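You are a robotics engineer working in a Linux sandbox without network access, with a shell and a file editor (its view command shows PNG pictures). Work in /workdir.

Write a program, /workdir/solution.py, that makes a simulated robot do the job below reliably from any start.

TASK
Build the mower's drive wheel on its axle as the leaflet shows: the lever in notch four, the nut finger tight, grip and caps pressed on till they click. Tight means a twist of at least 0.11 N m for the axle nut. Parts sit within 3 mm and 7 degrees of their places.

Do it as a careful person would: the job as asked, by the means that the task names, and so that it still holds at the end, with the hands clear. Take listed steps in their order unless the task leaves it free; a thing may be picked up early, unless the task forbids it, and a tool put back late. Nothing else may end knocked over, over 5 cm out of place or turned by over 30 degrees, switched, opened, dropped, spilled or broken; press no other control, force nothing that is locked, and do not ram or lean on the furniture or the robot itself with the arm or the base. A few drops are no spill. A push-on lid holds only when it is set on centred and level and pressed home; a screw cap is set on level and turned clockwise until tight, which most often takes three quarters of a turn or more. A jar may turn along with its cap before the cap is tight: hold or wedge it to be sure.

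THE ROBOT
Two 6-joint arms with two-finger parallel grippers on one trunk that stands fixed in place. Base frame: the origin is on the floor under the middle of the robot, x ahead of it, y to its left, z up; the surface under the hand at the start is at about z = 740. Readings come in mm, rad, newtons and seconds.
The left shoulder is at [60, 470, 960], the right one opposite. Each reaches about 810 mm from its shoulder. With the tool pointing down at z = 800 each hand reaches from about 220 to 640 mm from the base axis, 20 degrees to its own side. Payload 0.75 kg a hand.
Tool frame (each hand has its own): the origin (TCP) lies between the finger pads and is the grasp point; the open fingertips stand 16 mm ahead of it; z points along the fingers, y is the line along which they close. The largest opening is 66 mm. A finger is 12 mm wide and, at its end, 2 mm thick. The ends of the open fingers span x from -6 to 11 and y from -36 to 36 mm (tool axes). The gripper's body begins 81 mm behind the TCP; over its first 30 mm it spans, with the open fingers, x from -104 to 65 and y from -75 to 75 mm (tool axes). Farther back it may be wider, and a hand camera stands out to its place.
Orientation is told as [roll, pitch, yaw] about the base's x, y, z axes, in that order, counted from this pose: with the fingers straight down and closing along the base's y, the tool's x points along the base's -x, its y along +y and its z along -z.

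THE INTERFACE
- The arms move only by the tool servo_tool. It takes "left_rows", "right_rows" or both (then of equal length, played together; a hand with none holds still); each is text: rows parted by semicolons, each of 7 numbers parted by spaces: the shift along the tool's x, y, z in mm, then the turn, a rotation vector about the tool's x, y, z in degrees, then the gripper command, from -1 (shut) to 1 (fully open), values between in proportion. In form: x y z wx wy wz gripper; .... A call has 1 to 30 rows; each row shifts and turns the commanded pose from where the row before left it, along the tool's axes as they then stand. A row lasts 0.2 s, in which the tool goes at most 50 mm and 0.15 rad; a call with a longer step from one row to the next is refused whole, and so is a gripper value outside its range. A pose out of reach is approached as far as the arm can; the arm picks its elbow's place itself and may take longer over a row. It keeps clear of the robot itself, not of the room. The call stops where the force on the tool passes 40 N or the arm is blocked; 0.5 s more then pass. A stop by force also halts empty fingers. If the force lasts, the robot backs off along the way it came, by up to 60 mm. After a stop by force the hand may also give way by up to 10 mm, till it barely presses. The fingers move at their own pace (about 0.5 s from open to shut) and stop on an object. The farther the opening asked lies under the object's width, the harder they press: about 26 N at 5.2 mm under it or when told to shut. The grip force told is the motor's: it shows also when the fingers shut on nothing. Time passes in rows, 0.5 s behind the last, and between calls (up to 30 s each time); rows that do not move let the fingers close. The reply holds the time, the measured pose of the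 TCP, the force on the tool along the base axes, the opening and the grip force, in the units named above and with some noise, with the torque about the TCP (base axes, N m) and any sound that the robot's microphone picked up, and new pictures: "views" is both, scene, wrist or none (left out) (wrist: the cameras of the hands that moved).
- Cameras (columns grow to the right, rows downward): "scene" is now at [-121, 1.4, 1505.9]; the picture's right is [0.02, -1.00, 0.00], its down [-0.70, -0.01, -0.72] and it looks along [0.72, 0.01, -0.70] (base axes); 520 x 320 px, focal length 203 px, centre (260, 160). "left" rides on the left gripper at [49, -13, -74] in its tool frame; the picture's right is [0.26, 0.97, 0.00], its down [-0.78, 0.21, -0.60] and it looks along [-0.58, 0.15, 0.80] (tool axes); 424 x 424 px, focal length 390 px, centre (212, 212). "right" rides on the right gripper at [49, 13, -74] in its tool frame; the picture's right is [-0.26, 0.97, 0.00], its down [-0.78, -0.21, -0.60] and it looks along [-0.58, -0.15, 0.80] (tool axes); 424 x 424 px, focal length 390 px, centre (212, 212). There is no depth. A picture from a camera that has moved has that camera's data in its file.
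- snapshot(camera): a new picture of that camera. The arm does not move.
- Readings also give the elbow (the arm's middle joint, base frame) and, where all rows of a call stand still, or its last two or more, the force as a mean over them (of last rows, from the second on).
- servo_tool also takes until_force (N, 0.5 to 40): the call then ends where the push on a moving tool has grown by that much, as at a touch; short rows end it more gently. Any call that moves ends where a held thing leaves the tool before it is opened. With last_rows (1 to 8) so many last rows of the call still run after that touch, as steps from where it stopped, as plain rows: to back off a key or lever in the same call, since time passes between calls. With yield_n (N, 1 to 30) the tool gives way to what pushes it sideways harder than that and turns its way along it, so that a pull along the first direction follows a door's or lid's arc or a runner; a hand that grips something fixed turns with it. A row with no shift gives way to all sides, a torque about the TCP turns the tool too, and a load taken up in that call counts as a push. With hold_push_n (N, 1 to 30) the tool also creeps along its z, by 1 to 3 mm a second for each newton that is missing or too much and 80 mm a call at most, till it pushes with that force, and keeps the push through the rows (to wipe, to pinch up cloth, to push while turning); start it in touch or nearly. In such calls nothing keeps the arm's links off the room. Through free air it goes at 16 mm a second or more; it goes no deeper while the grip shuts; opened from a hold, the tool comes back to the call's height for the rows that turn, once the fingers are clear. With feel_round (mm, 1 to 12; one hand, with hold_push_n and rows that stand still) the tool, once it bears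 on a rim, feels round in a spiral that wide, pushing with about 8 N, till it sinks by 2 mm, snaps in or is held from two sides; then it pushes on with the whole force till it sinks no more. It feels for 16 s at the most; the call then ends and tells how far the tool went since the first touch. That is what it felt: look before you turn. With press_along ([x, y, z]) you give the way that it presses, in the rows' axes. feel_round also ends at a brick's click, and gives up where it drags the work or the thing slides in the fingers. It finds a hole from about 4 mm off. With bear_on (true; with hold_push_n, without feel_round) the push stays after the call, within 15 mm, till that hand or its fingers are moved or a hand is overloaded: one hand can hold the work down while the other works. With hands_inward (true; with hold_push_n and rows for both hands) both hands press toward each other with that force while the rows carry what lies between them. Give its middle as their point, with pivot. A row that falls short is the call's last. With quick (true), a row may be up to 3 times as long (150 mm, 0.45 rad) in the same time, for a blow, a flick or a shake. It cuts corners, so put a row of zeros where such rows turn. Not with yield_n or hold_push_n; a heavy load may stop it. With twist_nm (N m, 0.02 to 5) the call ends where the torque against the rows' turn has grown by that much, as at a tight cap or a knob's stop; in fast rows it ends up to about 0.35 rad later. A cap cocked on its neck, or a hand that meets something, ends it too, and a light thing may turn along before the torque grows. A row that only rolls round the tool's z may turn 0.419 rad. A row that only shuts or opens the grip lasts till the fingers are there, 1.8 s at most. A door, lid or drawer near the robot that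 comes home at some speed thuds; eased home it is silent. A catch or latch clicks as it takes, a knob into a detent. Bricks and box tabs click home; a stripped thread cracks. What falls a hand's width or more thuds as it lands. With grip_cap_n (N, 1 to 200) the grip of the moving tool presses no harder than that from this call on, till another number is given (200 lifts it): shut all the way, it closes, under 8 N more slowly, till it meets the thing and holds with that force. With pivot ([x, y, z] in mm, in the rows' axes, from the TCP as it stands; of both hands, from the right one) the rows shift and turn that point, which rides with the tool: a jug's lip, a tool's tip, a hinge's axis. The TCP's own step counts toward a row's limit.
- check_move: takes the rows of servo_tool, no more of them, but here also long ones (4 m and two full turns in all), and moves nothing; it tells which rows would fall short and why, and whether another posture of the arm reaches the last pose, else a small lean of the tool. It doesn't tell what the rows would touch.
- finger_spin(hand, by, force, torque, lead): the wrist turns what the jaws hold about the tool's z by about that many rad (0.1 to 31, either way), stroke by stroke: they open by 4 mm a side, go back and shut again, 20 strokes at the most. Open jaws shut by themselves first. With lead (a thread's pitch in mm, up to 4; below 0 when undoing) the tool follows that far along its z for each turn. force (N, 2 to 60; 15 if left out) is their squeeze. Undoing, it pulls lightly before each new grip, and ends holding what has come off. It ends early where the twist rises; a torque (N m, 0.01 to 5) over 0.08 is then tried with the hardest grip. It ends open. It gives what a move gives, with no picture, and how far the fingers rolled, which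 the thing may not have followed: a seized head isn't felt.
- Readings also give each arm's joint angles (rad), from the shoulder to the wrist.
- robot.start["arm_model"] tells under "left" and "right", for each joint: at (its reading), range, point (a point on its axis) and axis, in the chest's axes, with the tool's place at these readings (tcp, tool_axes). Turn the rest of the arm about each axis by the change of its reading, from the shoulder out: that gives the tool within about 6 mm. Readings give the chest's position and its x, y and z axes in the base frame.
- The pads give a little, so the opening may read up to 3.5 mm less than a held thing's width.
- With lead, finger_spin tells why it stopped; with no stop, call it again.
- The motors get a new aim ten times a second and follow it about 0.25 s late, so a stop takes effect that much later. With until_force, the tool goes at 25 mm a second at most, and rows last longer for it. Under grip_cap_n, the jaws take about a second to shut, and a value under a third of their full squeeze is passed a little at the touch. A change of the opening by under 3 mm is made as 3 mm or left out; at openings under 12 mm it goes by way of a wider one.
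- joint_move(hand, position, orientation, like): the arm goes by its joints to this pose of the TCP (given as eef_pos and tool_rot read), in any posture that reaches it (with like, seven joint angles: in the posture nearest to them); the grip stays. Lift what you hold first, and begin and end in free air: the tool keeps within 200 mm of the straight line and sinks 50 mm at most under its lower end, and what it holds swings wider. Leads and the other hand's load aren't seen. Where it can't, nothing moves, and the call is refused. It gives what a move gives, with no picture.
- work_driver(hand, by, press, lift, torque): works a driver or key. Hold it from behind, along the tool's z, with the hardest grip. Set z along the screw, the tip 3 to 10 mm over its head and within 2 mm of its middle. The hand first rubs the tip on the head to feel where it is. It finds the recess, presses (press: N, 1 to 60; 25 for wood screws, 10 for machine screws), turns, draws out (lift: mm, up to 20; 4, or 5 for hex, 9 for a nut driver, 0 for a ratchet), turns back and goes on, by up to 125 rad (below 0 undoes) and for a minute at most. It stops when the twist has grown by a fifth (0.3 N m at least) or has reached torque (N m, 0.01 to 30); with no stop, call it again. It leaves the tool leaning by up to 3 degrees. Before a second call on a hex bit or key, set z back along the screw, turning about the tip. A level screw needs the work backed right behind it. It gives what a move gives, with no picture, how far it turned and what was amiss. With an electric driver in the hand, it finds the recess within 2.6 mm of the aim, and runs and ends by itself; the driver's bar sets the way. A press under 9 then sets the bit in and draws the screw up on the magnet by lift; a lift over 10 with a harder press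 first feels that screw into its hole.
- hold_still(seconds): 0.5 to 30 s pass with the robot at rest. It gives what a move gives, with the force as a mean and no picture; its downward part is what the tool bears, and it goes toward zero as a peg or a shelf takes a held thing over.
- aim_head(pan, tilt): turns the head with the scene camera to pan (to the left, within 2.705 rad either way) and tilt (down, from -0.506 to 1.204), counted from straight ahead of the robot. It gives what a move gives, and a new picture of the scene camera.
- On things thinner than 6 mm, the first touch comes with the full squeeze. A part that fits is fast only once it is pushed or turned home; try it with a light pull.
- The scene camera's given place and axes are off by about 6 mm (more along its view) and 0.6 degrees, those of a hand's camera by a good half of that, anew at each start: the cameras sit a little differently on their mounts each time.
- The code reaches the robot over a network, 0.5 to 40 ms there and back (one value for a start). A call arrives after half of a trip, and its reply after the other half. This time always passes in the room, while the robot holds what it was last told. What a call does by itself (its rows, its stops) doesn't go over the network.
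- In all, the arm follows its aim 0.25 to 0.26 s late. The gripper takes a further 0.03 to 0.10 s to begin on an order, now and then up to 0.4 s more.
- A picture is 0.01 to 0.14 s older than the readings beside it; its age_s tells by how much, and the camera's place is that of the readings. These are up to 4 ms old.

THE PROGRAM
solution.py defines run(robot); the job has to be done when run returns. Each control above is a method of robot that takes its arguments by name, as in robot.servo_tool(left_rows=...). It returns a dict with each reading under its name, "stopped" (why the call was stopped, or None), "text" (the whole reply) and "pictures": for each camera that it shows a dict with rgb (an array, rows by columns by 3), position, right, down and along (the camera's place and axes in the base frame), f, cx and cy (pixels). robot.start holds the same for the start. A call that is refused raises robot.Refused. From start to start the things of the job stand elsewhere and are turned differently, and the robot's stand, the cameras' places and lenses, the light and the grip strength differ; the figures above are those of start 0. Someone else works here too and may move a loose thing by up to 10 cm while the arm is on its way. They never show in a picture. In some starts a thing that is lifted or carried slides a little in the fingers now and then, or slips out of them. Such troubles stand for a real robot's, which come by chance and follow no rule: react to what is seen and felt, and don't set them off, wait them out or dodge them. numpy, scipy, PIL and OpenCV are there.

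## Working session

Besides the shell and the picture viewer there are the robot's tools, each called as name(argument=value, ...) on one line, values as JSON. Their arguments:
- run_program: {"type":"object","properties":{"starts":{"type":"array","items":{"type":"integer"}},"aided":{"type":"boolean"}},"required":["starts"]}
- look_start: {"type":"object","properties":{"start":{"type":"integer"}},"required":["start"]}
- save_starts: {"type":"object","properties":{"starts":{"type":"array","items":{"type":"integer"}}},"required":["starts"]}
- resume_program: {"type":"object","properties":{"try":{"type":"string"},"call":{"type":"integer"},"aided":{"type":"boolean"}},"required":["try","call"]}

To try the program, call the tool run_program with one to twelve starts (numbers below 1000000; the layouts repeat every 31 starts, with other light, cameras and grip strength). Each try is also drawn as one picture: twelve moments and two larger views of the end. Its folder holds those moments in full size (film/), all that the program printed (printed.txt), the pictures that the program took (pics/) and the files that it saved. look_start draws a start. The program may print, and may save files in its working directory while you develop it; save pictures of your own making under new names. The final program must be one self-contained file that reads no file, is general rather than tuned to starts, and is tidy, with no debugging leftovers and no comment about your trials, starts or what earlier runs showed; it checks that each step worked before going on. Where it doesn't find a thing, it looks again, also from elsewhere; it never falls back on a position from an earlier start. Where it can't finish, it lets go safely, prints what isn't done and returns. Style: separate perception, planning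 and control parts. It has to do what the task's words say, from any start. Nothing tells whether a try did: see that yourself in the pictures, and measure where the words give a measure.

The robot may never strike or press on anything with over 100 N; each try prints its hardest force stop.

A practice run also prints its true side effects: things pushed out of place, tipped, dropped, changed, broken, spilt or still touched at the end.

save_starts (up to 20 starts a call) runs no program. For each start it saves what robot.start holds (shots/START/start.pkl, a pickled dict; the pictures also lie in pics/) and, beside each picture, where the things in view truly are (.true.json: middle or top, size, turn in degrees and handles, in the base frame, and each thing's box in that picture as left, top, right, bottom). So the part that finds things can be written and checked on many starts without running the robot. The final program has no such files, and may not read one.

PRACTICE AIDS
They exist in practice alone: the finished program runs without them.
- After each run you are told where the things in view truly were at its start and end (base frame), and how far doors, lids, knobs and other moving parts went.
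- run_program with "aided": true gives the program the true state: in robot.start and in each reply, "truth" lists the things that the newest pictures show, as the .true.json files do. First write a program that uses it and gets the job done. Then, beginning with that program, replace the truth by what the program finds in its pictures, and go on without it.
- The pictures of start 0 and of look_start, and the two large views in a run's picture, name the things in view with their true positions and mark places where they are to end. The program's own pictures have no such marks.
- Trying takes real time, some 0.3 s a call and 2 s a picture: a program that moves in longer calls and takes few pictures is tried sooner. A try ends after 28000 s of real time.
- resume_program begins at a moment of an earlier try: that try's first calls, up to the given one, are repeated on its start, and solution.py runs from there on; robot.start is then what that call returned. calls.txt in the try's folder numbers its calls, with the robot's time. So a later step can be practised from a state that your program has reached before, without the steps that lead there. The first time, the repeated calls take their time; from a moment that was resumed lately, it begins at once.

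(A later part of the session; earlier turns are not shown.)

run_program(starts=[268,269,270,271,272,273,274,275,276,277,278,279])

```text
start 268: the program ran to its end; ended at 1689 s after 858 calls; force stops 1, the hardest at 40 N; side effects: none; picture: runs/055_start268/film.png
truly, at the start (base frame, mm): height lever middle [624.0, -351.0, 753.0], turned -49.0 degrees; dust shield middle [581.0, -637.0, 747.0], turned -120.0 degrees; bronze washer middle [355.0, -450.0, 755.0], turned -90.0 degrees; pinion gear middle [422.0, -524.0, 747.0], turned -35.0 degrees; ball bearing middle [397.0, -6.0, 744.0], turned 103.0 degrees; ball bearing middle [385.0, -86.0, 744.0], turned 84.0 degrees; drive wheel middle [567.0, 125.0, 763.0], turned 167.0 degrees; lever grip middle [364.0, -567.0, 751.0], turned 133.0 degrees; pinion cap middle [691.0, -515.0, 744.0], turned -33.0 degrees; hub cap middle [617.0, -504.0, 758.0], turned -23.0 degrees
truly, at the end (base frame, mm): height lever middle [483.0, -227.0, 771.0], turned -106.0 degrees; drive wheel middle [500.0, -165.0, 793.0], turned 103.0 degrees; steel washer middle [500.0, -165.0, 820.0], turned -7.0 degrees; lever grip middle [465.0, -292.0, 780.0], turned -55.0 degrees; hub cap middle [500.0, -165.0, 822.0], turned 11.0 degrees
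the pinion gear is not where it was
The wheel is built.

start 269: the program ran to its end; ended at 1554 s after 767 calls; force stops 1, the hardest at 40 N; side effects: none; picture: runs/055_start269/film.png
truly, at the start (base frame, mm): bronze bushing middle [524.0, -174.0, 748.0], turned -111.0 degrees; height lever middle [600.0, -367.0, 753.0], turned 84.0 degrees; dust shield middle [525.0, -539.0, 747.0], turned -26.0 degrees; pinion gear middle [376.0, -462.0, 747.0], turned -138.0 degrees; ball bearing middle [294.0, -119.0, 744.0], turned -161.0 degrees; ball bearing middle [340.0, -65.0, 744.0], turned -115.0 degrees; spacer sleeve middle [282.0, 154.0, 750.0], turned -145.0 degrees; drive wheel middle [443.0, 178.0, 763.0], turned 87.0 degrees; steel washer middle [300.0, 305.0, 755.0], turned -90.0 degrees; lever grip middle [513.0, -310.0, 751.0], turned -57.0 degrees; pinion cap middle [651.0, -391.0, 744.0], turned 37.0 degrees; axle nut middle [397.0, 374.0, 745.0], turned -94.0 degrees; hub cap middle [311.0, -185.0, 758.0], turned -104.0 degrees; leaflet middle [740.0, -39.0, 873.0], turned -88.0 degrees
truly, at the end (base frame, mm): height lever middle [433.0, -127.0, 771.0], turned -105.0 degrees; ball bearing middle [450.0, -65.0, 814.0], turned 136.0 degrees; drive wheel middle [450.0, -65.0, 793.0], turned 159.0 degrees; steel washer middle [450.0, -65.0, 820.0], turned 109.0 degrees; lever grip middle [415.0, -192.0, 780.0], turned -24.0 degrees; axle nut middle [450.0, -65.0, 828.0], turned 85.0 degrees; hub cap middle [450.0, -65.0, 822.0], turned 157.0 degrees; crank gear middle [500.0, -670.0, 751.0], turned -55.0 degrees; sump cover middle [352.0, -764.0, 766.0], turned -90.0 degrees; camshaft middle [520.0, -760.0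, 784.0], turned -140.0 degrees; drive pulley middle [575.0, -665.0, 749.0], turned -90.0 degrees
The wheel is built.

start 270: the program ran to its end; ended at 1743 s after 833 calls; force stops 0; side effects: none; picture: runs/055_start270/film.png
truly, at the start (base frame, mm): bronze bushing middle [343.0, -99.0, 748.0], turned 132.0 degrees; height lever middle [602.0, -356.0, 753.0], turned 172.0 degrees; dust shield middle [415.0, -249.0, 747.0], turned -43.0 degrees; pinion gear middle [453.0, -459.0, 747.0], turned 151.0 degrees; ball bearing middle [422.0, 375.0, 744.0], turned -165.0 degrees; ball bearing middle [331.0, -20.0, 744.0], turned -125.0 degrees; spacer sleeve middle [343.0, 156.0, 750.0], turned -122.0 degrees; drive wheel middle [501.0, 206.0, 763.0], turned -55.0 degrees; lever grip middle [593.0, -218.0, 751.0], turned -131.0 degrees; hub cap middle [603.0, -36.0, 758.0], turned -47.0 degrees
truly, at the end (base frame, mm): height lever middle [432.0, -127.0, 771.0], turned -106.0 degrees; ball bearing middle [450.0, -65.0, 814.0], turned -45.0 degrees; drive wheel middle [450.0, -65.0, 793.0], turned -6.0 degrees; steel washer middle [450.0, -65.0, 820.0], turned 66.0 degrees; lever grip middle [413.0, -192.0, 780.0], turned 118.0 degrees; hub cap middle [450.0, -65.0, 822.0], turned -65.0 degrees; sump cover middle [352.0, -764.0, 766.0], turned -90.0 degrees; crank gear middle [500.0, -670.0, 751.0], turned -55.0 degrees; drive pulley middle [575.0, -665.0, 749.0], turned -90.0 degrees
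The wheel is built.

start 271: the program ran to its end; ended at 1613 s after 797 calls; force stops 1, the hardest at 41 N; side effects: none; picture: runs/055_start271/film.png
truly, at the start (base frame, mm): bronze bushing middle [509.0, -89.0, 748.0], turned 94.0 degrees; height lever middle [665.0, -456.0, 753.0], turned -94.0 degrees; dust shield middle [472.0, -335.0, 747.0], turned -46.0 degrees; pinion gear middle [355.0, -467.0, 747.0], turned -33.0 degrees; ball bearing middle [283.0, -162.0, 744.0], turned -116.0 degrees; drive wheel middle [483.0, 244.0, 763.0], turned -119.0 degrees; lever grip middle [621.0, -284.0, 751.0], turned 125.0 degrees; pinion cap middle [347.0, -309.0, 744.0], turned -47.0 degrees; hub cap middle [581.0, -115.0, 758.0], turned -152.0 degrees
truly, at the end (base frame, mm): height lever middle [383.0, -177.0, 771.0], turned -105.0 degrees; ball bearing middle [400.0, -115.0, 814.0], turned 115.0 degrees; drive wheel middle [400.0, -115.0, 793.0], turned -56.0 degrees; steel washer middle [400.0, -115.0, 820.0], turned 57.0 degrees; lever grip middle [365.0, -242.0, 780.0], turned 115.0 degrees; axle nut middle [400.0, -115.0, 827.0], turned -128.0 degrees; hub cap middle [400.0, -115.0, 822.0], turned -146.0 degrees; crank gear middle [450.0, -720.0, 751.0], turned -55.0 degrees; sump cover middle [302.0, -814.0, 766.0], turned -90.0 degrees; drive pulley middle [525.0, -715.0, 749.0], turned -90.0 degrees
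The wheel is built.

start 272: the program ran to its end; ended at 1874 s after 913 calls; force stops 1, the hardest at 41 N; side effects: none; picture: runs/055_start272/film.png
truly, at the start (base frame, mm): bronze bushing middle [344.0, -125.0, 748.0], turned -177.0 degrees; height lever middle [352.0, -281.0, 753.0], turned -101.0 degrees; dust shield middle [688.0, -392.0, 747.0], turned -43.0 degrees; pinion gear middle [334.0, -574.0, 747.0], turned -52.0 degrees; ball bearing middle [344.0, -73.0, 744.0], turned -173.0 degrees; ball bearing middle [337.0, 15.0, 744.0], turned 8.0 degrees; spacer sleeve middle [387.0, -153.0, 750.0], turned -114.0 degrees; drive wheel middle [517.0, 127.0, 763.0], turned -6.0 degrees; steel washer middle [350.0, 255.0, 755.0], turned -90.0 degrees; lever grip middle [576.0, -277.0, 751.0], turned 162.0 degrees; axle nut middle [403.0, 267.0, 745.0], turned 176.0 degrees; hub cap middle [685.0, -213.0, 758.0], turned -103.0 degrees
truly, at the end (base frame, mm): height lever middle [483.0, -177.0, 771.0], turned -106.0 degrees; ball bearing middle [500.0, -115.0, 814.0], turned 40.0 degrees; drive wheel middle [500.0, -115.0, 793.0], turned -38.0 degrees; steel washer middle [500.0, -115.0, 820.0], turned -18.0 degrees; lever grip middle [465.0, -242.0, 780.0], turned -35.0 degrees; axle nut middle [500.0, -115.0, 827.0], turned 82.0 degrees; hub cap middle [500.0, -115.0, 822.0], turned -74.0 degrees; sump cover middle [402.0, -814.0, 766.0], turned -90.0 degrees; crank gear middle [550.0, -720.0, 751.0], turned -55.0 degrees
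the height lever is not where it was
the height lever is not in the fingers, which stand at 0 mm
the height lever is not where it was
the ball bearing is not in the fingers, which stand at 0 mm
The wheel is built.

start 273: the program ran to its end; ended at 1604 s after 762 calls; force stops 0; side effects: none; picture: runs/055_start273/film.png
truly, at the start (base frame, mm): bronze bushing middle [550.0, -169.0, 748.0], turned -6.0 degrees; height lever middle [524.0, -465.0, 753.0], turned -31.0 degrees; dust shield middle [405.0, -240.0, 747.0], turned -88.0 degrees; bronze washer middle [305.0, -350.0, 755.0], turned -90.0 degrees; pinion gear middle [287.0, -419.0, 747.0], turned 34.0 degrees; ball bearing middle [340.0, -76.0, 744.0], turned -166.0 degrees; ball bearing middle [382.0, 64.0, 744.0], turned -95.0 degrees; spacer sleeve middle [536.0, 338.0, 750.0], turned 52.0 degrees; drive wheel middle [495.0, 190.0, 763.0], turned -90.0 degrees; steel washer middle [300.0, 305.0, 755.0], turned -90.0 degrees; lever grip middle [286.0, -510.0, 751.0], turned 81.0 degrees; hub cap middle [634.0, -301.0, 758.0], turned -160.0 degrees
truly, at the end (base frame, mm): height lever middle [432.0, -127.0, 771.0], turned -106.0 degrees; ball bearing middle [450.0, -65.0, 814.0], turned -97.0 degrees; drive wheel middle [450.0, -65.0, 793.0], turned -26.0 degrees; steel washer middle [450.0, -65.0, 820.0], turned 23.0 degrees; lever grip middle [414.0, -191.0, 780.0], turned 116.0 degrees; hub cap middle [450.0, -65.0, 822.0], turned -135.0 degrees; sump cover middle [352.0, -764.0, 766.0], turned -90.0 degrees; crank gear middle [500.0, -670.0, 751.0], turned -55.0 degrees; drive pulley middle [575.0, -665.0, 749.0], turned -90.0 degrees
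the dust shield is not where it was
The wheel is built.

start 274: the program ran to its end; ended at 1559 s after 746 calls; force stops 0; side effects: none; picture: runs/055_start274/film.png
truly, at the start (base frame, mm): bronze bushing middle [329.0, -451.0, 748.0], turned 43.0 degrees; height lever middle [604.0, -347.0, 753.0], turned -64.0 degrees; dust shield middle [457.0, -353.0, 747.0], turned -30.0 degrees; bronze washer middle [305.0, -350.0, 755.0], turned -90.0 degrees; pinion gear middle [475.0, -544.0, 747.0], turned 174.0 degrees; ball bearing middle [371.0, -204.0, 744.0], turned 5.0 degrees; ball bearing middle [382.0, 109.0, 744.0], turned -178.0 degrees; drive wheel middle [595.0, 284.0, 763.0], turned -11.0 degrees; lever grip middle [571.0, -151.0, 751.0], turned -141.0 degrees; pinion cap middle [494.0, -246.0, 744.0], turned -117.0 degrees; hub cap middle [325.0, -121.0, 758.0], turned -101.0 degrees
truly, at the end (base frame, mm): height lever middle [432.0, -127.0, 771.0], turned -106.0 degrees; ball bearing middle [450.0, -65.0, 814.0], turned -91.0 degrees; drive wheel middle [450.0, -65.0, 793.0], turned 12.0 degrees; steel washer middle [450.0, -65.0, 820.0], turned 105.0 degrees; lever grip middle [413.0, -192.0, 780.0], turned -179.0 degrees; axle nut middle [450.0, -65.0, 828.0], turned 76.0 degrees; hub cap middle [450.0, -65.0, 822.0], turned -109.0 degrees; sump cover middle [352.0, -764.0, 766.0], turned -90.0 degrees; crank gear middle [500.0, -670.0, 751.0], turned -55.0 degrees; drive pulley middle [575.0, -665.0, 749.0], turned -90.0 degrees
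The wheel is built.

start 275: the program ran to its end; ended at 1654 s after 713 calls; force stops 1, the hardest at 42 N; side effects: wh pinion on the floor; picture: runs/055_start275/film.png
truly, at the start (base frame, mm): bronze bushing middle [373.0, -434.0, 748.0], turned -58.0 degrees; height lever middle [526.0, -410.0, 753.0], turned 10.0 degrees; dust shield middle [224.0, -79.0, 747.0], turned -60.0 degrees; bronze washer middle [255.0, -300.0, 755.0], turned -90.0 degrees; pinion gear middle [229.0, -215.0, 747.0], turned -116.0 degrees; spacer sleeve middle [461.0, 114.0, 750.0], turned 42.0 degrees; drive wheel middle [513.0, 290.0, 763.0], turned -99.0 degrees; lever grip middle [283.0, -194.0, 751.0], turned 56.0 degrees; pinion cap middle [275.0, -352.0, 744.0], turned 88.0 degrees; axle nut middle [391.0, 125.0, 745.0], turned 15.0 degrees; hub cap middle [482.0, -228.0, 758.0], turned 1.0 degrees
truly, at the end (base frame, mm): height lever middle [382.0, -77.0, 771.0], turned -106.0 degrees; dust shield middle [400.0, -15.0, 773.0], turned -90.0 degrees; drive wheel middle [513.0, 290.0, 763.0], turned -99.0 degrees; steel washer middle [250.0, 355.0, 755.0], turned -90.0 degrees; lever grip middle [363.0, -141.0, 780.0], turned 145.0 degrees; pinion cap middle [275.0, -352.0, 744.0], turned 88.0 degrees; hub cap middle [482.0, -228.0, 758.0], turned 1.0 degrees; crank gear middle [450.0, -620.0, 751.0], turned -55.0 degrees; sump cover middle [302.0, -714.0, 766.0], turned -90.0 degrees; camshaft middle [470.0, -710.0, 784.0], turned -140.0 degrees; drive pulley middle [525.0, -615.0, 749.0], turned -90.0 degrees
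the pinion gear is not in the fingers, which stand at 0 mm
the pinion gear is not found
the pinion gear is not found
the pinion gear is not found
Stopping: the pinion gear is not found
Not done: pinion gear, pinion cap, drive wheel, ball bearing, steel washer, axle nut, hub cap

start 276: the program ran to its end; ended at 1706 s after 829 calls; force stops 0; side effects: none; picture: runs/055_start276/film.png
truly, at the start (base frame, mm): bronze bushing middle [496.0, -494.0, 748.0], turned -173.0 degrees; height lever middle [660.0, -231.0, 753.0], turned 109.0 degrees; dust shield middle [392.0, -548.0, 747.0], turned -168.0 degrees; bronze washer middle [355.0, -400.0, 755.0], turned -90.0 degrees; pinion gear middle [346.0, -192.0, 747.0], turned -152.0 degrees; ball bearing middle [378.0, -1.0, 744.0], turned 94.0 degrees; ball bearing middle [425.0, 340.0, 744.0], turned -69.0 degrees; spacer sleeve middle [408.0, 171.0, 750.0], turned 165.0 degrees; drive wheel middle [567.0, 146.0, 763.0], turned 39.0 degrees; steel washer middle [350.0, 255.0, 755.0], turned -90.0 degrees; lever grip middle [439.0, -267.0, 751.0], turned -82.0 degrees; pinion cap middle [519.0, -289.0, 744.0], turned -154.0 degrees; hub cap middle [642.0, -69.0, 758.0], turned -11.0 degrees
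truly, at the end (base frame, mm): ball bearing middle [500.0, -115.0, 814.0], turned 172.0 degrees; drive wheel middle [500.0, -115.0, 793.0], turned -28.0 degrees; steel washer middle [500.0, -115.0, 820.0], turned 168.0 degrees; lever grip middle [465.0, -242.0, 780.0], turned 138.0 degrees; axle nut middle [500.0, -115.0, 827.0], turned 103.0 degrees; hub cap middle [500.0, -115.0, 822.0], turned -176.0 degrees; sump cover middle [402.0, -814.0, 766.0], turned -90.0 degrees; crank gear middle [550.0, -720.0, 751.0], turned -55.0 degrees
the axle nut is not in the fingers, which stand at 0 mm
The wheel is built.

start 277: the program ran to its end; ended at 1508 s after 744 calls; force stops 1, the hardest at 40 N; side effects: none; picture: runs/055_start277/film.png
truly, at the start (base frame, mm): bronze bushing middle [573.0, -204.0, 748.0], turned 29.0 degrees; height lever middle [641.0, -538.0, 753.0], turned -153.0 degrees; dust shield middle [449.0, -466.0, 747.0], turned 99.0 degrees; pinion gear middle [313.0, -554.0, 747.0], turned -79.0 degrees; ball bearing middle [355.0, 16.0, 744.0], turned 91.0 degrees; ball bearing middle [364.0, 276.0, 744.0], turned -41.0 degrees; spacer sleeve middle [257.0, 114.0, 750.0], turned -165.0 degrees; drive wheel middle [519.0, 150.0, 763.0], turned -19.0 degrees; lever grip middle [421.0, -325.0, 751.0], turned 149.0 degrees; pinion cap middle [572.0, -283.0, 744.0], turned -122.0 degrees; axle nut middle [397.0, 325.0, 745.0], turned -10.0 degrees; hub cap middle [340.0, -100.0, 758.0], turned 34.0 degrees
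truly, at the end (base frame, mm): height lever middle [432.0, -177.0, 771.0], turned -106.0 degrees; ball bearing middle [450.0, -115.0, 814.0], turned 133.0 degrees; drive wheel middle [450.0, -115.0, 793.0], turned -50.0 degrees; steel washer middle [450.0, -115.0, 820.0], turned -41.0 degrees; lever grip middle [414.0, -242.0, 780.0], turned 146.0 degrees; axle nut middle [450.0, -115.0, 828.0], turned 105.0 degrees; hub cap middle [450.0, -115.0, 822.0], turned 45.0 degrees; sump cover middle [352.0, -814.0, 766.0], turned -90.0 degrees
The wheel is built.

start 278: the program ran to its end; ended at 1629 s after 791 calls; force stops 0; side effects: none; picture: runs/055_start278/film.png
truly, at the start (base frame, mm): bronze bushing middle [480.0, -202.0, 748.0], turned -18.0 degrees; height lever middle [490.0, -373.0, 753.0], turned -161.0 degrees; dust shield middle [432.0, -537.0, 747.0], turned 143.0 degrees; pinion gear middle [696.0, -292.0, 747.0], turned -112.0 degrees; ball bearing middle [547.0, -5.0, 744.0], turned -29.0 degrees; ball bearing middle [364.0, -32.0, 744.0], turned -152.0 degrees; spacer sleeve middle [344.0, -140.0, 750.0], turned 16.0 degrees; drive wheel middle [557.0, 144.0, 763.0], turned 173.0 degrees; steel washer middle [300.0, 305.0, 755.0], turned -90.0 degrees; lever grip middle [344.0, -90.0, 751.0], turned 177.0 degrees; pinion cap middle [534.0, -172.0, 744.0], turned 96.0 degrees; axle nut middle [334.0, 389.0, 745.0], turned 159.0 degrees; hub cap middle [541.0, -275.0, 758.0], turned 149.0 degrees
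truly, at the end (base frame, mm): height lever middle [432.0, -126.0, 771.0], turned -106.0 degrees; ball bearing middle [450.0, -65.0, 814.0], turned 163.0 degrees; drive wheel middle [450.0, -65.0, 793.0], turned 172.0 degrees; steel washer middle [450.0, -65.0, 820.0], turned -85.0 degrees; lever grip middle [413.0, -191.0, 780.0], turned 115.0 degrees; axle nut middle [450.0, -65.0, 826.0], turned 9.0 degrees; hub cap middle [450.0, -65.0, 822.0], turned 63.0 degrees; sump cover middle [352.0, -764.0, 766.0], turned -90.0 degrees; crank gear middle [500.0, -670.0, 751.0], turned -55.0 degrees; camshaft middle [520.0, -760.0, 784.0], turned -140.0 degrees; drive pulley middle [575.0, -665.0, 749.0], turned -90.0 degrees
The wheel is built.

start 279: the program ran to its end; ended at 1550 s after 767 calls; force stops 1, the hardest at 40 N; side effects: none; picture: runs/055_start279/film.png
truly, at the start (base frame, mm): bronze bushing middle [300.0, -340.0, 748.0], turned 155.0 degrees; height lever middle [540.0, -368.0, 753.0], turned -75.0 degrees; dust shield middle [549.0, -151.0, 747.0], turned -151.0 degrees; bronze washer middle [255.0, -300.0, 755.0], turned -90.0 degrees; pinion gear middle [296.0, -416.0, 747.0], turned 118.0 degrees; ball bearing middle [277.0, 214.0, 744.0], turned 83.0 degrees; ball bearing middle [226.0, 68.0, 744.0], turned 42.0 degrees; spacer sleeve middle [342.0, 323.0, 750.0], turned 62.0 degrees; drive wheel middle [502.0, 235.0, 763.0], turned 79.0 degrees; lever grip middle [437.0, -221.0, 751.0], turned -98.0 degrees; pinion cap middle [301.0, -250.0, 744.0], turned 27.0 degrees; axle nut middle [297.0, 379.0, 745.0], turned 133.0 degrees; hub cap middle [324.0, -156.0, 758.0], turned -170.0 degrees
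truly, at the end (base frame, mm): height lever middle [382.0, -76.0, 771.0], turned -106.0 degrees; ball bearing middle [400.0, -15.0, 814.0], turned 114.0 degrees; drive wheel middle [400.0, -15.0, 793.0], turned 176.0 degrees; steel washer middle [400.0, -15.0, 820.0], turned -29.0 degrees; lever grip middle [364.0, -141.0, 780.0], turned -25.0 degrees; axle nut middle [400.0, -15.0, 827.0], turned 54.0 degrees; hub cap middle [400.0, -15.0, 822.0], turned -56.0 degrees; crank gear middle [450.0, -620.0, 751.0], turned -55.0 degrees; sump cover middle [302.0, -714.0, 766.0], turned -90.0 degrees; camshaft middle [470.0, -710.0, 784.0], turned -140.0 degrees; drive pulley middle [525.0, -615.0, 749.0], turned -90.0 degrees
The wheel is built.
```

```bash
cd /workdir; cmp solution.py dev/final_055.py && echo same; ls runs/055_start275 | head; head -c 5000 runs/055_start275/printed.txt; echo; grep -n "" runs/055_start275/calls.txt | wc -l; cat dev/pp.py | head -40
```

```text
same
calls.txt
film
film.png
pics
printed.txt
solution.py
the pinion gear is not in the fingers, which stand at 0 mm
the pinion gear is not found
the pinion gear is not found
the pinion gear is not found
Stopping: the pinion gear is not found
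Not done: pinion gear, pinion cap, drive wheel, ball bearing, steel washer, axle nut, hub cap

713
import sys,glob,os,cv2,numpy as np
run,a,b,cols,size=sys.argv[1],*map(int,sys.argv[2:6])
fs=[f for f in sorted(glob.glob('/workdir/runs/%s/pics/*.png'%run),key=lambda f:int(os.path.basename(f).split('_')[0])) if a<=int(os.path.basename(f).split('_')[0])<=b and 'scene' not in f]
ims=[]
for f in fs:
    im=cv2.resize((255*(cv2.imread(f)/255.)**.7).astype('u1'),(size,size),interpolation=cv2.INTER_AREA)[::-1,::-1].copy();cv2.putText(im,os.path.basename(f)[:-4],(4,18),0,.55,(0,255,255),2);ims.append(im)
ims+=[ims[0]*0]*(-len(ims)%cols)
cv2.imwrite('/workdir/v/b.png',np.vstack([np.hstack(ims[i:i+cols]) for i in range(0,len(ims),cols)]));print(len(fs))
```

View /workdir/runs/055_start275/film.png

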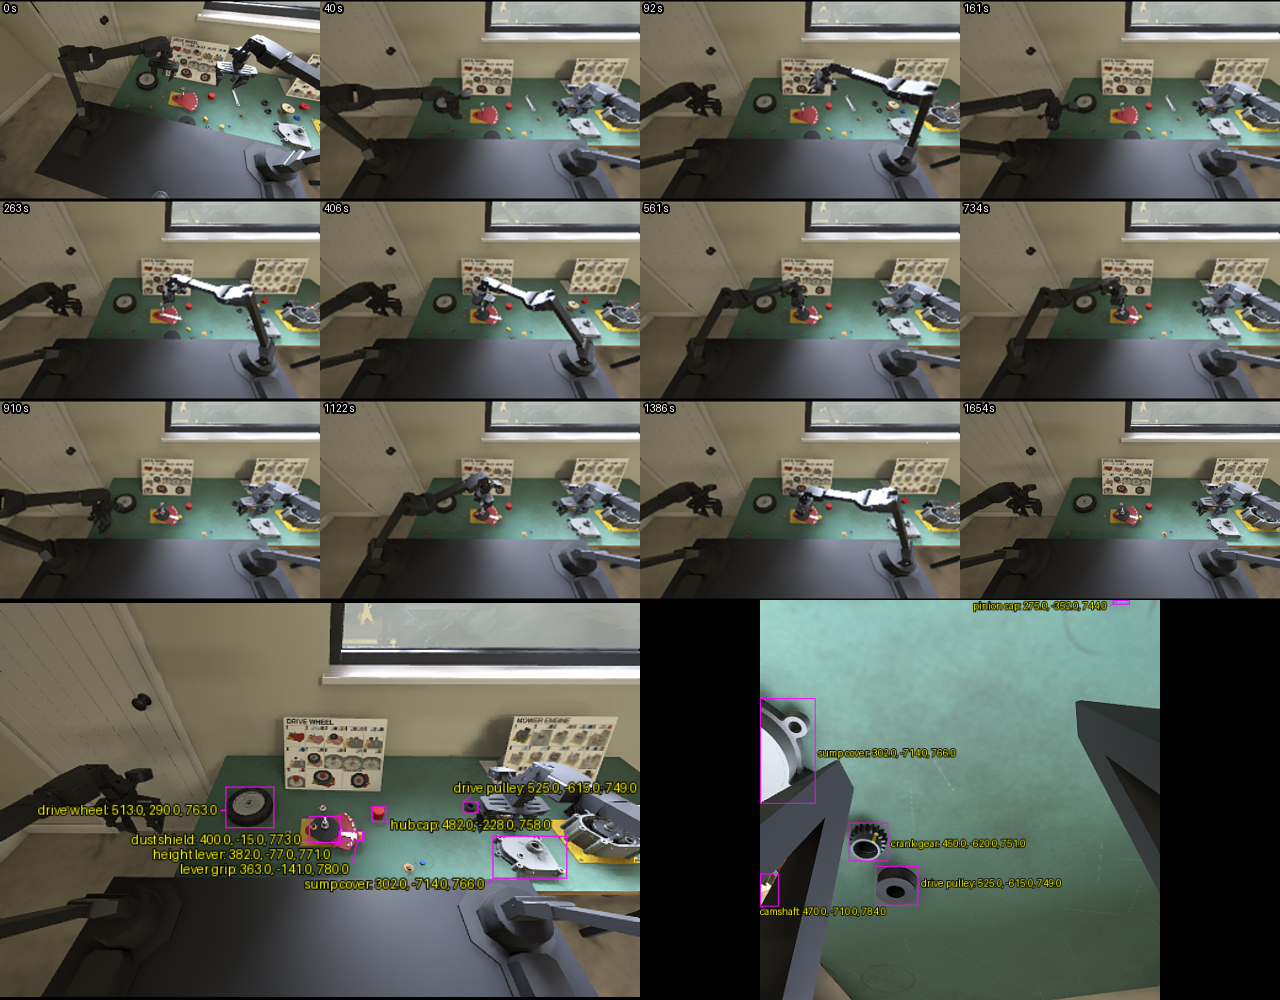

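```bash
cd /workdir; cut -c1-200 runs/055_start275/calls.txt | awk 'NR>=470 && NR<=620' | head -c 22000; ls runs/055_start275/pics/*.png | wc -l
```

```text
470 1018.1 s joint_move
471 1023.5 s servo_tool
472 1024.7 s joint_move
473 1027.7 s servo_tool
474 1029.0 s joint_move
475 1034.4 s servo_tool
476 1036.0 s joint_move
477 1038.6 s servo_tool
478 1039.8 s joint_move
479 1043.9 s servo_tool
480 1044.7 s joint_move
481 1050.4 s servo_tool
482 1051.6 s joint_move
483 1057.1 s servo_tool
484 1057.9 s joint_move
485 1061.4 s servo_tool
486 1064.6 s joint_move
487 1067.9 s servo_tool
488 1068.7 s joint_move
489 1075.1 s servo_tool
490 1078.2 s joint_move
491 1084.4 s servo_tool
492 1085.1 s joint_move
493 1090.1 s servo_tool
494 1093.0 s joint_move
495 1096.2 s servo_tool
496 1101.9 s joint_move
497 1104.7 s servo_tool
498 1106.3 s joint_move
499 1108.7 s servo_tool
500 1110.4 s joint_move
501 1113.0 s servo_tool
502 1114.5 s joint_move
503 1117.5 s servo_tool
504 1118.9 s joint_move
505 1122.3 s servo_tool
506 1123.9 s joint_move
507 1126.3 s servo_tool
508 1128.0 s joint_move
509 1132.0 s servo_tool
510 1133.3 s joint_move
511 1136.9 s servo_tool
512 1137.6 s joint_move
513 1140.8 s servo_tool
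514 1142.4 s joint_move
515 1147.0 s servo_tool
516 1148.6 s joint_move
517 1152.4 s servo_tool
518 1153.1 s joint_move
519 1155.7 s servo_tool
520 1157.1 s joint_move
521 1160.8 s servo_tool
522 1162.0 s joint_move
523 1166.4 s servo_tool
524 1167.1 s joint_move
525 1170.9 s servo_tool
526 1172.0 s joint_move
527 1174.1 s servo_tool
528 1175.2 s joint_move
529 1179.3 s servo_tool
530 1180.1 s joint_move
531 1183.6 s servo_tool
532 1184.9 s joint_move
533 1189.9 s servo_tool
534 1191.0 s joint_move
535 1194.6 s servo_tool
536 1195.3 s joint_move
537 1198.1 s servo_tool
538 1199.2 s joint_move
539 1203.5 s servo_tool
540 1204.5 s joint_move
541 1209.3 s servo_tool
542 1210.0 s joint_move
543 1214.6 s servo_tool
544 1216.1 s joint_move
545 1218.6 s servo_tool
546 1220.3 s joint_move
547 1222.8 s servo_tool
548 1224.5 s joint_move
549 1228.7 s servo_tool
550 1230.2 s joint_move
551 1233.8 s servo_tool
552 1234.5 s joint_move
553 1239.5 s servo_tool
554 1241.3 s joint_move
555 1246.7 s servo_tool
556 1248.4 s joint_move
557 1253.9 s servo_tool
558 1254.7 s joint_move
559 1258.4 s servo_tool
560 1259.6 s joint_move
561 1262.0 s servo_tool
562 1263.4 s joint_move
563 1266.3 s servo_tool
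564 1267.0 s joint_move
565 1270.2 s servo_tool
566 1271.5 s joint_move
567 1275.9 s servo_tool
568 1277.6 s joint_move
569 1280.6 s servo_tool
570 1281.7 s joint_move
571 1285.8 s servo_tool
572 1286.5 s joint_move
573 1291.5 s servo_tool
574 1292.8 s joint_move
575 1297.5 s servo_tool
576 1298.3 s joint_move
577 1300.7 s servo_tool
578 1302.2 s joint_move
579 1304.3 s servo_tool
580 1305.1 s joint_move
581 1310.0 s servo_tool
582 1311.4 s joint_move
583 1313.8 s servo_tool
584 1315.0 s joint_move
585 1319.2 s servo_tool
586 1319.9 s joint_move
587 1323.7 s servo_tool
588 1324.9 s joint_move
589 1328.3 s servo_tool
590 1329.7 s joint_move
591 1332.7 s servo_tool
592 1333.4 s joint_move
593 1338.0 s servo_tool
594 1339.5 s joint_move
595 1342.5 s servo_tool
596 1344.2 s joint_move
597 1347.8 s servo_tool
598 1348.5 s joint_move
599 1352.1 s servo_tool
600 1355.3 s joint_move
601 1358.6 s servo_tool
602 1359.4 s joint_move
603 1364.1 s servo_tool
604 1367.7 s joint_move
605 1371.5 s servo_tool
606 1375.5 s joint_move
607 1380.7 s servo_tool
608 1381.4 s joint_move
609 1386.4 s servo_tool
610 1394.7 s joint_move
611 1396.7 s servo_tool
612 1398.8 s joint_move
613 1401.5 s servo_tool
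614 1403.7 s joint_move
615 1406.0 s servo_tool
616 1408.1 s joint_move
617 1411.1 s servo_tool
618 1413.0 s joint_move
619 1417.8 s servo_tool
620 1418.5 s joint_move
181
```

```bash
cd /workdir; awk 'NR>=360 && NR<=470' runs/055_start275/calls.txt | awk '{printf "%s %s %s | ", $1,$2,$4} NR%6==0{print ""}'; echo; ls runs/055_start275/pics/*.png | xargs -n1 basename | sort -n | tr '\n' ' '; cat runs/055_start275/pics/$(ls runs/055_start275/pics | grep json | sort -n | sed -n 100p)
```

```text
360 764.2 servo_tool | 361 765.3 servo_tool | 362 767.7 servo_tool | 363 768.5 joint_move | 364 773.1 servo_tool | 365 776.0 joint_move | 
366 781.3 servo_tool | 367 782.1 joint_move | 368 788.6 servo_tool | 369 791.8 servo_tool | 370 793.0 servo_tool | 371 794.7 servo_tool | 
372 796.3 servo_tool | 373 797.4 servo_tool | 374 798.6 servo_tool | 375 799.7 servo_tool | 376 800.9 servo_tool | 377 802.0 servo_tool | 
378 803.2 servo_tool | 379 804.7 servo_tool | 380 805.7 servo_tool | 381 806.8 servo_tool | 382 808.5 servo_tool | 383 809.3 joint_move | 
384 810.4 servo_tool | 385 811.6 servo_tool | 386 812.7 servo_tool | 387 816.3 servo_tool | 388 817.3 joint_move | 389 821.1 servo_tool | 
390 823.0 joint_move | 391 825.9 servo_tool | 392 827.8 joint_move | 393 832.0 servo_tool | 394 833.6 joint_move | 395 836.2 servo_tool | 
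396 838.0 joint_move | 397 841.5 servo_tool | 398 843.3 joint_move | 399 847.1 servo_tool | 400 848.4 joint_move | 401 853.2 servo_tool | 
402 854.8 joint_move | 403 857.4 servo_tool | 404 859.1 joint_move | 405 863.9 servo_tool | 406 865.3 joint_move | 407 868.2 servo_tool | 
408 869.0 joint_move | 409 872.4 servo_tool | 410 873.7 joint_move | 411 876.4 servo_tool | 412 877.6 joint_move | 413 881.1 servo_tool | 
414 881.9 joint_move | 415 886.2 servo_tool | 416 887.2 joint_move | 417 889.4 servo_tool | 418 890.9 joint_move | 419 895.1 servo_tool | 
420 895.8 joint_move | 421 898.4 servo_tool | 422 899.9 joint_move | 423 903.7 servo_tool | 424 904.9 joint_move | 425 908.8 servo_tool | 
426 910.2 joint_move | 427 913.8 servo_tool | 428 915.0 joint_move | 429 918.7 servo_tool | 430 919.5 joint_move | 431 923.2 servo_tool | 
432 924.3 joint_move | 433 927.9 servo_tool | 434 928.6 joint_move | 435 933.2 servo_tool | 436 934.8 joint_move | 437 938.3 servo_tool | 
438 940.3 joint_move | 439 945.8 servo_tool | 440 946.6 joint_move | 441 949.3 servo_tool | 442 951.1 joint_move | 443 954.4 servo_tool | 
444 956.3 joint_move | 445 959.3 servo_tool | 446 961.1 joint_move | 447 964.8 servo_tool | 448 966.3 joint_move | 449 969.5 servo_tool | 
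450 970.6 joint_move | 451 974.5 servo_tool | 452 976.3 joint_move | 453 979.2 servo_tool | 454 980.8 joint_move | 455 986.3 servo_tool | 
456 987.1 joint_move | 457 990.8 servo_tool | 458 992.1 joint_move | 459 994.4 servo_tool | 460 995.9 joint_move | 461 998.8 servo_tool | 
462 999.6 joint_move | 463 1002.4 servo_tool | 464 1003.5 joint_move | 465 1006.9 servo_tool | 466 1008.0 joint_move | 467 1011.3 servo_tool | 
468 1013.0 joint_move | 469 1017.4 servo_tool | 470 1018.1 joint_move | 
000_left.png 000_right.png 000_scene.png 009_scene.png 011_left.png 014_left.png 017_left.png 020_left.png 023_left.png 026_left.png 028_left.png 031_left.png 039_right.png 042_right.png 045_right.png 047_right.png 050_right.png 053_right.png 057_right.png 059_right.png 063_right.png 066_right.png 071_left.png 074_left.png 076_left.png 082_right.png 094_right.png 098_right.png 120_right.png 123_right.png 133_right.png 137_right.png 157_left.png 181_left.png 187_right.png 199_right.png 201_right.png 220_right.png 222_right.png 234_right.png 236_right.png 244_right.png 246_right.png 255_right.png 257_right.png 271_right.png 281_right.png 286_left.png 294_left.png 297_left.png 320_right.png 344_right.png 346_right.png 354_right.png 357_right.png 379_left.png 381_left.png 389_left.png 391_left.png 414_left.png 420_right.png 441_right.png 443_right.png 445_right.png 447_right.png 449_right.png 451_right.png 453_right.png 455_right.png 457_right.png 462_left.png 464_left.png 468_right.png 470_right.png 474_left.png 476_left.png 478_left.png 481_left.png 485_right.png 489_left.png 491_left.png 495_right.png 497_right.png 499_right.png 502_right.png 504_right.png 506_right.png 508_right.png 512_left.png 514_left.png 518_right.png 520_right.png 522_right.png 527_left.png 529_left.png 531_left.png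 533_left.png 537_right.png 541_left.png 546_right.png 550_left.png 552_left.png 554_left.png 556_left.png 558_left.png 560_left.png 562_left.png 565_left.png 567_left.png 571_right.png 573_right.png 577_left.png 579_left.png 583_right.png 585_right.png 589_left.png 592_left.png 596_right.png 598_right.png 602_left.png 604_left.png 606_left.png 608_left.png 612_right.png 614_right.png 619_left.png 621_left.png 625_right.png 627_right.png 629_right.png 633_left.png 637_right.png 641_left.png 643_left.png 648_right.png 650_right.png 654_left.png 656_left.png 660_right.png 664_left.png 666_left.png 670_right.png 673_right.png 675_right.png 677_right.png 679_right.png 683_left.png 685_left.png 687_left.png 689_left.png 691_left.png 695_right.png 698_right.png 702_left.png 704_left.png 708_right.png 710_right.png 712_right.png 716_left.png 718_left.png 722_right.png 724_right.png 726_right.png 728_right.png 731_right.png 733_right.png 737_left.png 739_left.png 741_left.png 743_left.png 747_right.png 749_right.png 751_right.png 753_right.png 757_left.png 759_left.png 763_right.png 766_right.png 770_left.png 772_left.png 776_right.png {"position": [298.7, 31.6, 897.8], "right": [0.0806, 0.996, 0.0397], "down": [0.6639, -0.0834, 0.7431], "along": [0.7434, -0.0335, -0.668], "f": 389.9, "cx": 212.0, "cy": 212.0, "age_s": 0.015}
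```

```bash
cd /workdir; python3 dev/pp.py 055_start275 410 452 4 400; for n in 414_left 420_right 441_right 443_right; do echo $n $(cat runs/055_start275/pics/$n.json); done; wc -l src/*.py solution.py
```

```text
8
414_left {"position": [311.8, -40.3, 921.7], "right": [-0.3627, 0.9311, -0.0382], "down": [0.6451, 0.2804, 0.7107], "along": [0.6725, 0.2333, -0.7024], "f": 389.9, "cx": 212.0, "cy": 212.0, "age_s": 0.036}
420_right {"position": [292.1, -227.4, 860.3], "right": [-0.2803, -0.9568, 0.0764], "down": [-0.6056, 0.2381, 0.7592], "along": [-0.7447, 0.1665, -0.6462], "f": 389.9, "cx": 212.0, "cy": 212.0, "age_s": 0.031}
441_right {"position": [221.8, -418.9, 1030.6], "right": [-0.9653, 0.2593, -0.03], "down": [0.1935, 0.7878, 0.5847], "along": [0.1752, 0.5587, -0.8106], "f": 389.9, "cx": 212.0, "cy": 212.0, "age_s": 0.018}
443_right {"position": [296.0, -291.4, 1038.7], "right": [-0.9916, 0.0806, -0.1008], "down": [0.0392, 0.9322, 0.3598], "along": [0.123, 0.3528, -0.9275], "f": 389.9, "cx": 212.0, "cy": 212.0, "age_s": 0.041}
   122 src/00_head.py
    53 src/05_kin.py
   162 src/10_solids.py
    52 src/12_bulk.py
   268 src/14_things.py
   195 src/20_fit.py
   120 src/25_calib.py
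   357 src/30_find.py
   185 src/35_bench.py
   131 src/40_plan.py
   396 src/45_grasp.py
   239 src/50_arm.py
   171 src/60_scout.py
   751 src/70_job.py
  3145 solution.py
  6347 total
```

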